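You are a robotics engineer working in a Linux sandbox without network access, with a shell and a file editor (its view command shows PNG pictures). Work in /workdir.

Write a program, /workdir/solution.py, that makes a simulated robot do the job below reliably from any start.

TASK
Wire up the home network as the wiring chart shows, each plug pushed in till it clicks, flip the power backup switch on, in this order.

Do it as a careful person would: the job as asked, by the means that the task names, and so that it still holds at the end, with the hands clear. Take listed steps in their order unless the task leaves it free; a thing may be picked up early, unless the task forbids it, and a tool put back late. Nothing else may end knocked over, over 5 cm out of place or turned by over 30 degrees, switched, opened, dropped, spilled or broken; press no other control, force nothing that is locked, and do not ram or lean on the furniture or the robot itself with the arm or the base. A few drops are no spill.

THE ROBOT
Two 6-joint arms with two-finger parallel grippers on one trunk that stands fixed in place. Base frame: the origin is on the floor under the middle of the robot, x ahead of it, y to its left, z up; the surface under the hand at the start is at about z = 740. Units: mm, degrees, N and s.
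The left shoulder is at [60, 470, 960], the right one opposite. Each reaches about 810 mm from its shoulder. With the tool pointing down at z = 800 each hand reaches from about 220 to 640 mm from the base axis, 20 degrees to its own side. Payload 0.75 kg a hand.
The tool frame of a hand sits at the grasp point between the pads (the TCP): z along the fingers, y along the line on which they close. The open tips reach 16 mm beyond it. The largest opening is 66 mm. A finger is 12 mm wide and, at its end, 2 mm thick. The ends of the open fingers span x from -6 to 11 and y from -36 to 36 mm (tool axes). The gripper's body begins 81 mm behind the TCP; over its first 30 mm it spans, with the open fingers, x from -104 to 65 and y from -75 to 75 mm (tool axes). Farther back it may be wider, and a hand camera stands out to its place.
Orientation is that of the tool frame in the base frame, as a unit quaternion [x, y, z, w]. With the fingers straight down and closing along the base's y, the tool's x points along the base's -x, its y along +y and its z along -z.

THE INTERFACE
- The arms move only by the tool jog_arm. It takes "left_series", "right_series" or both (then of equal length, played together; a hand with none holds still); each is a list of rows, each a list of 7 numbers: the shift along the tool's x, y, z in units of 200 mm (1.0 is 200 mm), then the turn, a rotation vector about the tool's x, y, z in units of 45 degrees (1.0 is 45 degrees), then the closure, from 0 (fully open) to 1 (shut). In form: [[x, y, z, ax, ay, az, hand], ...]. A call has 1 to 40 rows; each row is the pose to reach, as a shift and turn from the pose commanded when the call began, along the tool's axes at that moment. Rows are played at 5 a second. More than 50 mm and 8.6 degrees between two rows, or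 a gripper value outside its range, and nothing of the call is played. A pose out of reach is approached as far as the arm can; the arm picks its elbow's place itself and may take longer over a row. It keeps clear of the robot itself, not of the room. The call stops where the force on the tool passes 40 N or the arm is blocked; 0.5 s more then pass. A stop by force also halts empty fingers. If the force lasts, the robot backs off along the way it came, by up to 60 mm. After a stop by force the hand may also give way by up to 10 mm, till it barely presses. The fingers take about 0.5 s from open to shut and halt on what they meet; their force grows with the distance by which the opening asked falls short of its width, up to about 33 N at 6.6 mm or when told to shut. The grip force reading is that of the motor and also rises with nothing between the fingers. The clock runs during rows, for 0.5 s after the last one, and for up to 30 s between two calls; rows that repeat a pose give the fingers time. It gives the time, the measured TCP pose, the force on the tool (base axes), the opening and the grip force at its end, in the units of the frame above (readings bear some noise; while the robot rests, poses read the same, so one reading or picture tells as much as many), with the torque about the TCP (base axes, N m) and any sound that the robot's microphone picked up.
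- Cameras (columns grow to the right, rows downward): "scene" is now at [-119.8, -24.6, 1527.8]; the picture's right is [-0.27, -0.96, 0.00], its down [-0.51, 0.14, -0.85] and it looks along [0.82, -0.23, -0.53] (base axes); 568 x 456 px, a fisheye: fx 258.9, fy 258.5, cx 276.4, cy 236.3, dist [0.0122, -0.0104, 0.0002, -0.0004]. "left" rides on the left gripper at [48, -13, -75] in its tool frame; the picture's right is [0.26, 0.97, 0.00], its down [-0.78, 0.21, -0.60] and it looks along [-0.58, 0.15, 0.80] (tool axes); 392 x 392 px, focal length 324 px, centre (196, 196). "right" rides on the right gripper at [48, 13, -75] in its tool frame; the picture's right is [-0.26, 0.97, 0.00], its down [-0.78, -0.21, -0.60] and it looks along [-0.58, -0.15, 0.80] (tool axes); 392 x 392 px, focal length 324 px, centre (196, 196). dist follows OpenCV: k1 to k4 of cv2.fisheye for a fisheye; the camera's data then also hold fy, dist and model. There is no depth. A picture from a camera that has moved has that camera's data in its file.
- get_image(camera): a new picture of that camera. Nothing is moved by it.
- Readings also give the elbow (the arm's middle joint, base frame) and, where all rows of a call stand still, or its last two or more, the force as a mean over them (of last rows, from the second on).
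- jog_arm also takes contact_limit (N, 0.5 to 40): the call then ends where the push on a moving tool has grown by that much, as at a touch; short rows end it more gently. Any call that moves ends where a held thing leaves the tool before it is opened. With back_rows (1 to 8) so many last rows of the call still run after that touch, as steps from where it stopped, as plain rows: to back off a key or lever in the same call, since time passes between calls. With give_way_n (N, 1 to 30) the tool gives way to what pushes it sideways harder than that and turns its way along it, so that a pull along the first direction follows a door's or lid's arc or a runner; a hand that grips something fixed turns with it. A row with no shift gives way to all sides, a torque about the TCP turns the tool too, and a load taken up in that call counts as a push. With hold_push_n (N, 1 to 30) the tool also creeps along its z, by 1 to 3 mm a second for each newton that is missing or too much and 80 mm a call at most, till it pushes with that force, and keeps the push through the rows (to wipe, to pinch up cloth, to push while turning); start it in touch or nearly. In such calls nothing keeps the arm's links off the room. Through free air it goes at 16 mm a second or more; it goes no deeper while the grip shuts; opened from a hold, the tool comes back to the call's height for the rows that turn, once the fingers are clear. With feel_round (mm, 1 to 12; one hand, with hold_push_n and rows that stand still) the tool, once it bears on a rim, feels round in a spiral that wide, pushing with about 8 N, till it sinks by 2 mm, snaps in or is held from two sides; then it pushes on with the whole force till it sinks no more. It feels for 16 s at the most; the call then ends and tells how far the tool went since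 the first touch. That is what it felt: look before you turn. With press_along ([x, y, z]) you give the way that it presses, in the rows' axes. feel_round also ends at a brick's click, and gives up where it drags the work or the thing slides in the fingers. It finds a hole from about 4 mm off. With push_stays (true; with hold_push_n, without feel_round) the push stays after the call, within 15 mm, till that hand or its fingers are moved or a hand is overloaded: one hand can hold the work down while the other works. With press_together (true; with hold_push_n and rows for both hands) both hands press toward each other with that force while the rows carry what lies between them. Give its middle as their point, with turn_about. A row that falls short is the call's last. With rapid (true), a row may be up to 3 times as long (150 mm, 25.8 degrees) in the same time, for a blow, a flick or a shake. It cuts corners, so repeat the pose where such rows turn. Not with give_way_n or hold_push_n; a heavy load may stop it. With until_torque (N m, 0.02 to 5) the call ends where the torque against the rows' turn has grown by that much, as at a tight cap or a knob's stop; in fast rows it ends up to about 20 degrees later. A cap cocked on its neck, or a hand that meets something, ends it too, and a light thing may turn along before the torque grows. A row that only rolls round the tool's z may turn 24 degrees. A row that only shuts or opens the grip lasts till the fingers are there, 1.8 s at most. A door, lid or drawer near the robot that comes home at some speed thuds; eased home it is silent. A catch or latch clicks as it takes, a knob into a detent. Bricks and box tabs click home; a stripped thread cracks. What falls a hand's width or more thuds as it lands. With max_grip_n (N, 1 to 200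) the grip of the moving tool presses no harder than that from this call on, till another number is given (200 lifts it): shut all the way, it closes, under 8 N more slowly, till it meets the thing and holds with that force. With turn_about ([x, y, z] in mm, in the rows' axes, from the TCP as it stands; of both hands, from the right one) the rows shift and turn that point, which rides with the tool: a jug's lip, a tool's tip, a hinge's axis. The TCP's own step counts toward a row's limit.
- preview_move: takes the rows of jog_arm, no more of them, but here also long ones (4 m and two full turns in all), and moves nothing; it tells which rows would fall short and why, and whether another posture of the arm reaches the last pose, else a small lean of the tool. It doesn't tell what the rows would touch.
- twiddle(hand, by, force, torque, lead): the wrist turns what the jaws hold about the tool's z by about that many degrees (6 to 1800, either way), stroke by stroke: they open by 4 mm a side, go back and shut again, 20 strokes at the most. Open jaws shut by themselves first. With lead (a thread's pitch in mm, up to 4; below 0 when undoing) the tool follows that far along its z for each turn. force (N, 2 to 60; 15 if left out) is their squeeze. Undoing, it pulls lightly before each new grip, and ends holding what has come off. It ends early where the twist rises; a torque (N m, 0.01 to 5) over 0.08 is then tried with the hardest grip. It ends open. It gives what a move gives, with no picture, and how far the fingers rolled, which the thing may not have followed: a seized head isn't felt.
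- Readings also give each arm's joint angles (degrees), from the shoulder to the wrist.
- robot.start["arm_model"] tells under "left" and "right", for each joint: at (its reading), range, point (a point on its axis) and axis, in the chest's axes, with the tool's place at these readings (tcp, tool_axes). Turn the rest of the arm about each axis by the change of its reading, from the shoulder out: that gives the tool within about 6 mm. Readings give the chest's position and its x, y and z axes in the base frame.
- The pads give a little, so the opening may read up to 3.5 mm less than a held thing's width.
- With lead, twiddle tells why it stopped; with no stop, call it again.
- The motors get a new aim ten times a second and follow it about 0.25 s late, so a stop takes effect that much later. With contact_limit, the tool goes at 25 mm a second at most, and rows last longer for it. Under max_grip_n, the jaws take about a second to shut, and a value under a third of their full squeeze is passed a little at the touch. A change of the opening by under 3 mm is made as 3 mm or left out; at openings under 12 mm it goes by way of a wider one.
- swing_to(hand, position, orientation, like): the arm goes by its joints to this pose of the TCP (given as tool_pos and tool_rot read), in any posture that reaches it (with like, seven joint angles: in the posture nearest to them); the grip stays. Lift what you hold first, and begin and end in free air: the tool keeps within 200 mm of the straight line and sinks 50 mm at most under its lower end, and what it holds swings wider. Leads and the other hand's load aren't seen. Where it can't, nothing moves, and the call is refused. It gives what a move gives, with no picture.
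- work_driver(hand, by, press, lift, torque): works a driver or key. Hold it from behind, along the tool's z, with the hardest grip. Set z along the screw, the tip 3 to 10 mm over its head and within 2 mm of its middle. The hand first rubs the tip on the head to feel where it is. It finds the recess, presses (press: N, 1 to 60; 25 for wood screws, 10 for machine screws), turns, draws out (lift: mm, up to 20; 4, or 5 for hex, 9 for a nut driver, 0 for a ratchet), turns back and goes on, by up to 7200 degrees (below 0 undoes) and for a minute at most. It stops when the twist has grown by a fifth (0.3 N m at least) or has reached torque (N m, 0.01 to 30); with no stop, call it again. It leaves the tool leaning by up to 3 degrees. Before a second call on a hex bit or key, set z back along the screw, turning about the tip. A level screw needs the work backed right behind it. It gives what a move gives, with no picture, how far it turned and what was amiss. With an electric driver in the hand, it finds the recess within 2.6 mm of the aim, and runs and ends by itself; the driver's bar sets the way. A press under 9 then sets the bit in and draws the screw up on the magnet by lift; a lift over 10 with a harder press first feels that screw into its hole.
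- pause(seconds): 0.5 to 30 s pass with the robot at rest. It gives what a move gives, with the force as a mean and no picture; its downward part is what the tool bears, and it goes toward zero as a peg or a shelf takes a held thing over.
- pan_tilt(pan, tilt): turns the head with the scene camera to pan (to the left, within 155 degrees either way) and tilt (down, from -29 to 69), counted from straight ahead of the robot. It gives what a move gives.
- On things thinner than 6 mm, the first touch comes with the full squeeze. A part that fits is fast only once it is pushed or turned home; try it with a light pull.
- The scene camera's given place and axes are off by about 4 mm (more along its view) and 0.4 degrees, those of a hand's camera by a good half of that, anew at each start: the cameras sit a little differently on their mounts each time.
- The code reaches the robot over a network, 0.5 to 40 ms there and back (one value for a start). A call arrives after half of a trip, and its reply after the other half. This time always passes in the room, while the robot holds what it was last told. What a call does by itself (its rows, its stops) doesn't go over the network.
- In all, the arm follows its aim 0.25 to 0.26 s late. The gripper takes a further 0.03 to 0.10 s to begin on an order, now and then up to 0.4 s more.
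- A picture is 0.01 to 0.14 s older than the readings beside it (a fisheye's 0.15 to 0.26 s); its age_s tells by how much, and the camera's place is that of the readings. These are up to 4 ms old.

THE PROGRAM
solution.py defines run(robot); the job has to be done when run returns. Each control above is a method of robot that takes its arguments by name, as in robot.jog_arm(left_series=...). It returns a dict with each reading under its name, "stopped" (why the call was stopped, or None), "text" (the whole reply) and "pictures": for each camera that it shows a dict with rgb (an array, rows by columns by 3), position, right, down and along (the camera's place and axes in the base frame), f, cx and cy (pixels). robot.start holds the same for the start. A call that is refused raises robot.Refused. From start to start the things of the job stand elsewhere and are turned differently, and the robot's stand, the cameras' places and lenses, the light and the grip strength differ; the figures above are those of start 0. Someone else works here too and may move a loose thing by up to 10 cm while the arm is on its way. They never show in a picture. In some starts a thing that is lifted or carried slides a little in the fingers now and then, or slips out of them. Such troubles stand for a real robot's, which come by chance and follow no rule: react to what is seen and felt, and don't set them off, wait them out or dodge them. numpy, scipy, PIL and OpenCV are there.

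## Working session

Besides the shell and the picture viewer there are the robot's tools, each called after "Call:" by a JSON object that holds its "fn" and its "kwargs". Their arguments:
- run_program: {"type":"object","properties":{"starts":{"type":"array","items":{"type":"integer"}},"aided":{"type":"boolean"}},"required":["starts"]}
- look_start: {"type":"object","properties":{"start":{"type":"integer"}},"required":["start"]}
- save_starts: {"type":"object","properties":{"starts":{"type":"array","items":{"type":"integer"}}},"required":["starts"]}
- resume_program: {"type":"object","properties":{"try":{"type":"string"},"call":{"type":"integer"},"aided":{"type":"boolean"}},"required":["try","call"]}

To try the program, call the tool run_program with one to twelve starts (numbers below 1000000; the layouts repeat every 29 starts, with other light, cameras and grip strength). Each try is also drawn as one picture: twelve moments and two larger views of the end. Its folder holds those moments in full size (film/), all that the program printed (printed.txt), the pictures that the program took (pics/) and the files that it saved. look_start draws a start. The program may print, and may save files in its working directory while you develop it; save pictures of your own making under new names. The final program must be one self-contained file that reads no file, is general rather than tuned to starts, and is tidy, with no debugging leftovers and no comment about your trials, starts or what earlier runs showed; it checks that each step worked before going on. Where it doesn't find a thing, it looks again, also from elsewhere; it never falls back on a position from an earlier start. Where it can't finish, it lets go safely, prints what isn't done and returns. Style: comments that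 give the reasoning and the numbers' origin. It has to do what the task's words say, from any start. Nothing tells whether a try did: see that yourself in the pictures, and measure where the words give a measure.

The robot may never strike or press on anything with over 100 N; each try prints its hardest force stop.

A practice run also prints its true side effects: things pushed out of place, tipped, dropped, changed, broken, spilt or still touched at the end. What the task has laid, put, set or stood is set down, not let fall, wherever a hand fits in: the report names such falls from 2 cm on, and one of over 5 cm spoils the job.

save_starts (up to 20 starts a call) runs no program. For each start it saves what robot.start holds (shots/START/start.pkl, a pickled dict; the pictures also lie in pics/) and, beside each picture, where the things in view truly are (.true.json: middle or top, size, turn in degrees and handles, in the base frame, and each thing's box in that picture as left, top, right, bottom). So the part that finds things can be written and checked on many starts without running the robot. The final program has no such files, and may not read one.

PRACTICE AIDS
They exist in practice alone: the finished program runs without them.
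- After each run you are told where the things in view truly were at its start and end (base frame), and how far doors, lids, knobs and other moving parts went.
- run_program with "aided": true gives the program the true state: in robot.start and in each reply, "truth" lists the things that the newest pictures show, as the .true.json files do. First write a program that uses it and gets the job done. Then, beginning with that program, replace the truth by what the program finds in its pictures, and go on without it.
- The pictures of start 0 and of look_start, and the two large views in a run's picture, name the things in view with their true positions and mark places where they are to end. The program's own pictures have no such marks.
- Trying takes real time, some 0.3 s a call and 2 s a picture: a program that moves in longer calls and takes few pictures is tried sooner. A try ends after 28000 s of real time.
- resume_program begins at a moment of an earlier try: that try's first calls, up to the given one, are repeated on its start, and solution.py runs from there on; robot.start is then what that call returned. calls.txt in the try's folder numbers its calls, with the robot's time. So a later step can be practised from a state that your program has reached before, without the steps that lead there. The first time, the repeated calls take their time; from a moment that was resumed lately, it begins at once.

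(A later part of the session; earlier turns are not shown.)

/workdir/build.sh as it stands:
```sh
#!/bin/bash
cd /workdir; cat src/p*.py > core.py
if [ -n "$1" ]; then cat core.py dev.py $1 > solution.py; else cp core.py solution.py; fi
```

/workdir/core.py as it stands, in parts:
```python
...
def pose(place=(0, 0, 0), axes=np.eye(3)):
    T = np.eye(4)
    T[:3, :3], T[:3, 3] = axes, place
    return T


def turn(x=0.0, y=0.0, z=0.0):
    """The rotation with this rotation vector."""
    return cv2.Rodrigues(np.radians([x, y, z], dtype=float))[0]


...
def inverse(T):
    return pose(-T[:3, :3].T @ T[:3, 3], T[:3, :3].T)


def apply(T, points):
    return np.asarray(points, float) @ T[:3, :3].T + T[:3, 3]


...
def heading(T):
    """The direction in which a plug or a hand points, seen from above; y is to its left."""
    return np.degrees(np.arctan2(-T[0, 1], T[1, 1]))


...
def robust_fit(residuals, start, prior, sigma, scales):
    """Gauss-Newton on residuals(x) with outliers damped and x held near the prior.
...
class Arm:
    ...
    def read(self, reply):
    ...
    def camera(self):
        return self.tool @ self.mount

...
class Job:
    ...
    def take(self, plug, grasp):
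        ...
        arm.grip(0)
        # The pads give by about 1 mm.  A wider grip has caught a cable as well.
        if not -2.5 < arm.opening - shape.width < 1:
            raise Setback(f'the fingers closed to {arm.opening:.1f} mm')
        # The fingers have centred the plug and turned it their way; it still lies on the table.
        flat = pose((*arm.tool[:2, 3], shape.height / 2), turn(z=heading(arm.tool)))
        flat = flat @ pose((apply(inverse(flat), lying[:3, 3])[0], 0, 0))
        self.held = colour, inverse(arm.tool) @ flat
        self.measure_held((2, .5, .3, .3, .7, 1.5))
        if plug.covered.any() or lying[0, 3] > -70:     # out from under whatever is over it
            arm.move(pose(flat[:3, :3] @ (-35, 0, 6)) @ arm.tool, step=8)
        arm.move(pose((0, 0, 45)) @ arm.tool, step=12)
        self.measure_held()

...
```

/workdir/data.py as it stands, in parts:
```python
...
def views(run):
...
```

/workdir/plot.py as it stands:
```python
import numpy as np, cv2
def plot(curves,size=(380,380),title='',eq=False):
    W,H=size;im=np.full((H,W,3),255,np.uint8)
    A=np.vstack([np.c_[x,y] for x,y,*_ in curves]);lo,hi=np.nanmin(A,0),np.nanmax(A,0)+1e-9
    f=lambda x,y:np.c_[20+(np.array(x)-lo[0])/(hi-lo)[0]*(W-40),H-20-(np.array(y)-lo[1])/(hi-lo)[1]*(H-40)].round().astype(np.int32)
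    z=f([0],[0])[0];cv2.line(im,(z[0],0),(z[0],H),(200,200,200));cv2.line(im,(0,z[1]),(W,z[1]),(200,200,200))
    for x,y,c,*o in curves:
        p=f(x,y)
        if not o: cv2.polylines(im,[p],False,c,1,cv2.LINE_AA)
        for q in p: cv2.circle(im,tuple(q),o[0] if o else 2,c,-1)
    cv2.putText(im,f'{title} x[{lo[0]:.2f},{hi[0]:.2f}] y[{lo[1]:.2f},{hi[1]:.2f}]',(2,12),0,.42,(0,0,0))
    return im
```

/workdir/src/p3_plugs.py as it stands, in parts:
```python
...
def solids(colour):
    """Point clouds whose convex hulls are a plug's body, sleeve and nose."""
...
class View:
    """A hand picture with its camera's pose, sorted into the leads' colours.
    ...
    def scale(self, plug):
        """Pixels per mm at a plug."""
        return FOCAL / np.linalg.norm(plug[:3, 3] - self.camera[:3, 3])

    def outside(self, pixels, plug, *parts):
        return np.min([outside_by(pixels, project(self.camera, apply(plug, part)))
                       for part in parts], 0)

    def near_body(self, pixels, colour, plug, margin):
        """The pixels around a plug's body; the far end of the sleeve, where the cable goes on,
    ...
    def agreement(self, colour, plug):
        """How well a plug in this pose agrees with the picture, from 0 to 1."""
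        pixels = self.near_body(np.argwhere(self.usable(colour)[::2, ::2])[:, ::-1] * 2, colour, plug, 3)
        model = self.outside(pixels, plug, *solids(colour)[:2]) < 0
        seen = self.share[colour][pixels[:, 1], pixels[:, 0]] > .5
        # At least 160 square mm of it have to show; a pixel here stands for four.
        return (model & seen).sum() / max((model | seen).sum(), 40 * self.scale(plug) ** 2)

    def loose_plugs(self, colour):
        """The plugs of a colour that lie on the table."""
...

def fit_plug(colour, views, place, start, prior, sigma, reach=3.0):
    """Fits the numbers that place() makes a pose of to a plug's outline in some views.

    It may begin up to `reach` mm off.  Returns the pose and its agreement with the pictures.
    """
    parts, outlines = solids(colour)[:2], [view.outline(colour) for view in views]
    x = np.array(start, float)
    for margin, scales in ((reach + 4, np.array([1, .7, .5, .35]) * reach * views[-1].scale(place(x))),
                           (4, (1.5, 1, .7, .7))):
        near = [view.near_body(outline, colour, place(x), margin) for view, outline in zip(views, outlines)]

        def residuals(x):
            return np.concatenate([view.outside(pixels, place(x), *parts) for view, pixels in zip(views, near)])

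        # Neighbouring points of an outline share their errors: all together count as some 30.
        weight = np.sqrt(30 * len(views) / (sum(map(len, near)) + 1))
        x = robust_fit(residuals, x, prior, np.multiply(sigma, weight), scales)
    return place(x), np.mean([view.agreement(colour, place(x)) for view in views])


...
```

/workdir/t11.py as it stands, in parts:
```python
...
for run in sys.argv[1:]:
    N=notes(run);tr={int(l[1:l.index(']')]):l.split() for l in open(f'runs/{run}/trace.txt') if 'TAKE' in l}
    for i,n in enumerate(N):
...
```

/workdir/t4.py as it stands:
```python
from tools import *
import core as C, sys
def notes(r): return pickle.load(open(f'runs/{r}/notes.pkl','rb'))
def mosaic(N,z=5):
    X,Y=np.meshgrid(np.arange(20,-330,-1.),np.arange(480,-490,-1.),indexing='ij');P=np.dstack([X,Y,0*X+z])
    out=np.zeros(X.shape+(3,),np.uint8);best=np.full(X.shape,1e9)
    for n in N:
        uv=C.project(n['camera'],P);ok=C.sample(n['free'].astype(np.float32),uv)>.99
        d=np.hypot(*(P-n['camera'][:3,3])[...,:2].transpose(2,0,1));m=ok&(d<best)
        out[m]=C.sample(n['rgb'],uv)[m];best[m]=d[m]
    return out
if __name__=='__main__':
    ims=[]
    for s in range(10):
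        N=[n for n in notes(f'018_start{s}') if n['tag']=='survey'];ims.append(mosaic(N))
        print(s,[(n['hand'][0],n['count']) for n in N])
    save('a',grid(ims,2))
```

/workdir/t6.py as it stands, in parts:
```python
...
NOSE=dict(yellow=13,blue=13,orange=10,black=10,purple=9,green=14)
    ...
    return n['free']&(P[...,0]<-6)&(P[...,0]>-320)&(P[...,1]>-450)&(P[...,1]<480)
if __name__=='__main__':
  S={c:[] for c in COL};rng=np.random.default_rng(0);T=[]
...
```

View /workdir/v/a.png

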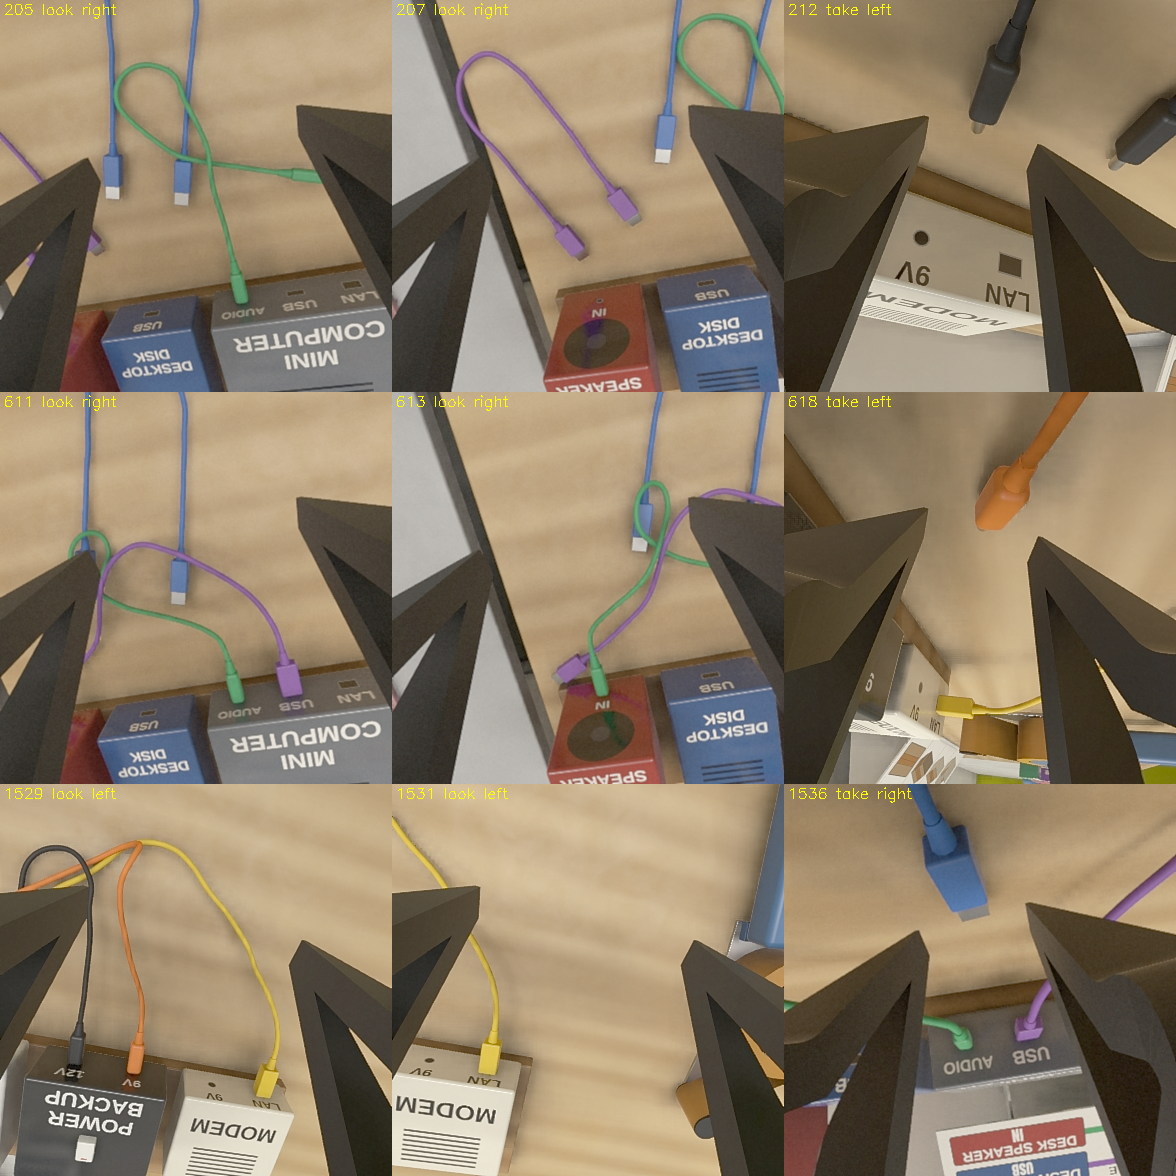

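```bash
cd /workdir; python - <<'EOF'
s=open('src/p3_plugs.py').read()
a=s.index("def fit_plug(")
s=s[:a]+'''def fit_plug(colour, views, place, prior, sigma, reach=3.0):
    """Fits the numbers that place() makes a pose of to a plug's outline in some views.

    The prior may be up to `reach` mm off.  Returns the pose and its agreement with the pictures.
    """
    parts, outlines = solids(colour)[:2], [view.outline(colour) for view in views]
    # Blur and shade swell or shrink an outline by about half a pixel; that is fitted along.
    x = prior = np.r_[prior, np.zeros(len(views))]
    sigma = np.r_[sigma, np.full(len(views), SWELL)]
    coarse = np.array([1, .7, .5, .35]) * reach * views[-1].scale(place(*x[:6]))
    for margin, scales in ((reach + 4, coarse), (4, (1.5, 1, .7, .7))):
        near = [view.near_body(outline, colour, place(*x[:6]), margin)
                for view, outline in zip(views, outlines)]

        def residuals(x):
            return np.concatenate([view.outside(pixels, place(*x[:6]), *parts) - swell
                                   for view, pixels, swell in zip(views, near, x[6:])])

        # Neighbouring points of an outline share their errors: all together count as some 30.
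        weight = np.sqrt(COUNT * len(views) / (sum(map(len, near)) + 1))
        x = robust_fit(residuals, x, prior, sigma * weight, scales)
    plug = place(*x[:6])
    return plug, np.mean([view.agreement(colour, plug) for view in views])
SWELL,COUNT=.5,30

def fit_lying(colour, views, guess, lean, roll=0.0):
    """Fits a loose plug.  Its cable may hold it tilted by about `lean`, and rolled by twice that."""
    def resting(x, y, lift, roll, tilt, yaw):
        axes = turn(z=yaw) @ turn(y=tilt) @ turn(x=roll)
        lowest = (np.vstack(solids(colour)) @ axes[2]).min()
        return pose((x, y, max(lift, lift / 10) - lowest), axes)     # it can't sink into the table

    return fit_plug(colour, views, resting, (*guess[:2, 3], 0, roll, 0, heading(guess)),
                    (5, 5, lean / 8, 2 * lean, lean, 10))


def fit_held(colour, view, plug):
    """Fits a plug in the fingers.  One picture tells little about its distance, so that is kept."""
    sight = apply(inverse(plug), view.camera[:3, 3])
    axes = turn(y=np.degrees(np.arctan2(sight[0], sight[2])))
    return fit_plug(colour, [view], lambda *x: plug @ pose(axes @ x[:3], turn(*x[3:])), np.zeros(6), HS)
HS=(1.5, .5, .15, .5, 1.5, 1.5)
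'''
open('src/p3_plugs.py','w').write(s)
EOF
./build.sh; cat > t12.py <<'EOF'
from t6 import *
from scipy.spatial.transform import Rotation as R
np.set_printoptions(precision=1,suppress=True,linewidth=170)
def V(n,h=False): return C.View(n['rgb'],n['camera'],n['free'],h)
D=[]
for run in ('019_start0','019_start1'):
    N=notes(run);tr={int(l[1:l.index(']')]):l.split() for l in open(f'runs/{run}/trace.txt') if 'TAKE' in l}
    for i,n in enumerate(N):
        if n['tag']=='take' and n['call']<1770 and N[i+1]['tag']=='measure_held':
            k=max(c for c in tr if c<n['call']);col=tr[k][2]
            for p in N[i-1::-1][:8]:
                pl=[s for s in V(p).loose_plugs(col) if np.linalg.norm((s.pose-n['tool'])[:2,3])<30]
                if pl: break
            else: continue
            H=[m for m in N[i+1:i+4] if m['tag']=='measure_held']
            D.append((k,col,pl[0].pose,[V(p),V(n)],n,[(m,V(m,True)) for m in H]))
def err(P,n,col):
    t=min([t for t in n['truth'] if t['name'].startswith(col) and t['name'].endswith('plug')],key=lambda t:np.linalg.norm(t['centre']-n['origin']-P[:3,3]))
    c=C.apply(P,((NOSE[col]-10)/2,0,0));e=R.from_matrix(P[:3,:3]).as_euler('ZYX',degrees=True);d=C.turn(z=-e[0])@(c-(t['centre']-n['origin']));dt=e[1]-(90-t['tilt'])
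    return np.r_[d,dt,d[2]-np.radians(dt)*19]
def test(show=False):
    E=[]
    for k,col,g,vs,n,H in D:
        P,a=max([C.fit_lying(col,vs,g,8,r) for r in (-15,15)],key=lambda f:f[1])
        T=H[0][0]['tool'];q=C.inverse(T)@P;x=q[:3,0]*[1,0,1];x/=np.linalg.norm(x)
        A=C.pose(q[:3,3]*[1,0,1],np.c_[x,[0,1,0],np.cross(x,[0,1,0])])
        m,v=H[-1];F,a2=C.fit_held(col,v,m['tool']@A)
        E.append(np.r_[col=='black',err(P,n,col),err(m['tool']@A,m,col),err(F,m,col)])
        if show: print(k,col,E[-1][1:6],E[-1][6:11],E[-1][11:],round(a2,2),len(H))
    E=np.array(E)
    for b in (0,1): e=E[E[:,0]==b,1:];print('black' if b else 'col  ',e.mean(0),'\n   sd',e.std(0))
if __name__=='__main__':
    test(True)
EOF
python t12.py
```

```text
67 yellow [ 0.2 -0.4  0.6  0.1  0.5] [ 0.2  0.3  0.2  1.  -0.1] [0.7 0.3 0.9 0.6 0.7] 0.99 3
122 yellow [-0.5  0.2  0.7 -0.5  0.8] [-0.8 -0.4  0.3 -0.6  0.5] [-0.6 -0.3  0.5  0.6  0.3] 0.98 3
178 orange [ 0.2 -0.   0.1 -0.2  0.2] [-0.2  0.6  0.3  0.3  0.2] [0.3 0.6 0.8 0.6 0.6] 0.91 3
232 orange [ 0.9  0.2  0.1 -0.3  0.2] [ 1.3  0.5  0.5 -0.7  0.7] [ 1.3  0.5  0.6 -0.4  0.7] 0.91 3
288 black [ 0.8  0.9  0.2  1.6 -0.3] [ 0.3  0.3  0.1  1.9 -0.5] [ 0.3  0.4  0.1  1.6 -0.4] 0.96 3
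344 green [-0.3 -0.3  0.4  1.6 -0.2] [ 0.3 -0.8  0.3  1.8 -0.3] [ 0.7 -0.7  0.7  1.   0.4] 1.0 3
404 green [ 0.8  0.4  0.3  1.  -0.1] [ 0.3 -0.2  0.2  2.1 -0.5] [ 0.8 -0.5  0.8  1.1  0.4] 0.98 3
458 purple [-0.2 -0.8  1.  -1.   1.3] [-0.4 -0.   0.6  0.7  0.4] [ 0.3 -0.2  1.3 -0.1  1.3] 0.96 3
611 purple [ 0.7 -0.5  1.4 -1.3  1.9] [-0.3 -0.4  0.6 -0.7  0.8] [-0.2 -0.6  0.7 -0.8  1. ] 0.96 3
687 blue [ 0.1 -0.3  1.3 -0.4  1.5] [-0.5 -0.6  0.2 -0.2  0.3] [ 0.3 -0.5  1.   2.2  0.3] 0.88 2
717 blue [ 0.  -0.3  1.3 -0.1  1.4] [ 0.6 -0.4  0.3 -0.6  0.5] [ 0.9 -0.8  0.7 -1.   1. ] 0.93 2
750 blue [-1.  -0.1  2.1  0.6  1.9] [-0.8 -0.1  1.6  2.   1. ] [-0.6  0.   2.1  0.8  1.9] 0.93 3
806 blue [ 1.3 -1.8  0.9  0.   0.9] [ 2.9 -0.5  2.3  0.1  2.2] [ 2.3 -1.   1.   0.4  0.9] 0.87 3
916 black [ 1.5  1.1 -1.6  2.4 -2.5] [ 1.5  0.4 -3.1  4.5 -4.7] [ 3.4  0.7 -2.7  4.2 -4.1] 0.92 2
947 black [ 1.   0.4 -0.7 -4.5  0.8] [ 0.8 -0.3 -1.5 -4.  -0.1] [ 1.3  0.3 -0.7 -3.   0.3] 0.81 3
1220 black [ 1.4  1.3 -2.  -4.2 -0.6] [ 1.9 -0.  -1.4 -6.5  0.8] [ 2.8  0.2 -0.3 -6.   1.7] 0.89 3
1491 black [ 1.3  0.8 -1.4 -2.3 -0.7] [ 0.3 -0.2 -1.4 -1.6 -0.8] [ 1.   0.5 -0.6 -2.   0.1] 0.88 3
1762 black [ 1.   0.  -0.2  1.7 -0.7] [ 0.5  0.7  0.2 -1.1  0.5] [ 0.7  0.7  0.4 -0.8  0.7] 0.92 3
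66 green [ 0.2 -0.6  0.5  2.1 -0.2] [-0.6  0.   0.2  3.2 -0.9] [ 0.1 -0.2  1.1  2.2  0.4] 0.98 3
121 orange [-0.4 -0.3  0.6 -0.3  0.6] [ 0.4 -0.1  0.1 -0.4  0.2] [ 0.7 -0.3  0.3  0.2  0.3] 0.98 3
207 black [ 0.7  0.2  0.6  3.3 -0.4] [-0.4 -0.3  0.6  3.4 -0.5] [-0.2 -0.3  0.8  2.9 -0.2] 0.95 3
273 purple [-0.6 -0.4  0.6 -0.9  0.9] [-0.4 -0.4 -0.5  1.2 -0.8] [ 0.3 -0.8  0.2 -0.2  0.3] 0.98 3
336 green [ 0.2  0.4 -0.1  1.4 -0.6] [-0.8 -0.5  0.6  2.2 -0.1] [-0.1 -0.7  1.5  1.2  1.1] 0.97 3
410 yellow [-0.1  0.2  0.1 -1.5  0.7] [-1.9 -0.3  0.  -2.3  0.8] [-1.  -0.2  1.   0.1  1. ] 0.97 3
503 yellow [0.  0.3 0.8 0.2 0.8] [-2.7 -0.3 -1.3  2.4 -2.1] [-0.6 -0.5  1.3  1.9  0.6] 0.99 3
613 orange [-0.2  0.4  0.7  0.1  0.6] [-0.8  0.1  0.9 -0.5  1.1] [-0.1 -0.1  1.7 -2.1  2.4] 0.82 3
801 black [ 1.2  1.1 -0.2  0.1 -0.3] [ 0.5 -0.6 -0.4  0.7 -0.6] [ 1.  -0.4  0.2  0.1  0.1] 0.94 3
1111 black [ 1.3  1.3  0.1  1.2 -0.3] [ 0.5  0.  -0.   2.6 -0.9] [ 0.7  0.2  0.2  1.8 -0.4] 0.93 3
1213 blue [-0.  -1.   1.2  0.4  1.1] [-0.1 -0.6  0.4  0.4  0.3] [ 0.4 -0.5  1.   0.6  0.8] 0.91 2
1254 purple [ 0.8 -2.1  0.6 -0.4  0.7] [ 0.9 -0.6 -0.3  0.3 -0.4] [ 1.3 -1.5  0.3 -0.3  0.4] 0.95 3
1531 blue [ 0.1  0.3  1.3 -1.5  1.8] [ 0.  -0.8  0.5 -2.1  1.1] [ 0.6 -1.6  1.5 -1.5  2. ] 0.91 3
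1589 purple [ 0.1 -1.6  1.3  0.6  1.1] [-0.3 -1.   1.7  1.1  1.3] [-0.1 -0.9  1.9  0.6  1.6] 0.96 2
1616 purple [ 0.2 -0.5  0.6 -0.4  0.8] [-0.2 -0.3  1.  -1.3  1.4] [ 0.1 -0.6  1.3 -0.3  1.4] 0.97 3
1692 orange [ 0.9 -0.5 -0.9 -2.4 -0.1] [ 1.2 -0.4  0.1  2.6 -0.8] [ 1.1 -0.4 -0.   1.8 -0.6] 0.95 3
1747 blue [ 0.6 -2.   2.   1.   1.7] [ 0.8 -1.   1.   2.6  0.2] [ 1.3 -1.   1.7  0.5  1.5] 0.98 2
col   [ 0.2 -0.4  0.7 -0.1  0.8 -0.1 -0.3  0.5  0.6  0.3  0.4 -0.5  1.   0.4  0.9] 
   sd [0.5 0.7 0.7 1.  0.7 1.  0.4 0.7 1.5 0.9 0.7 0.5 0.5 1.  0.6]
black [ 1.1  0.8 -0.6 -0.1 -0.6  0.7 -0.  -0.8 -0.  -0.8  1.2  0.2 -0.3 -0.1 -0.2] 
   sd [0.3 0.4 0.9 2.7 0.8 0.6 0.4 1.1 3.4 1.5 1.1 0.4 1.  3.  1.5]
```

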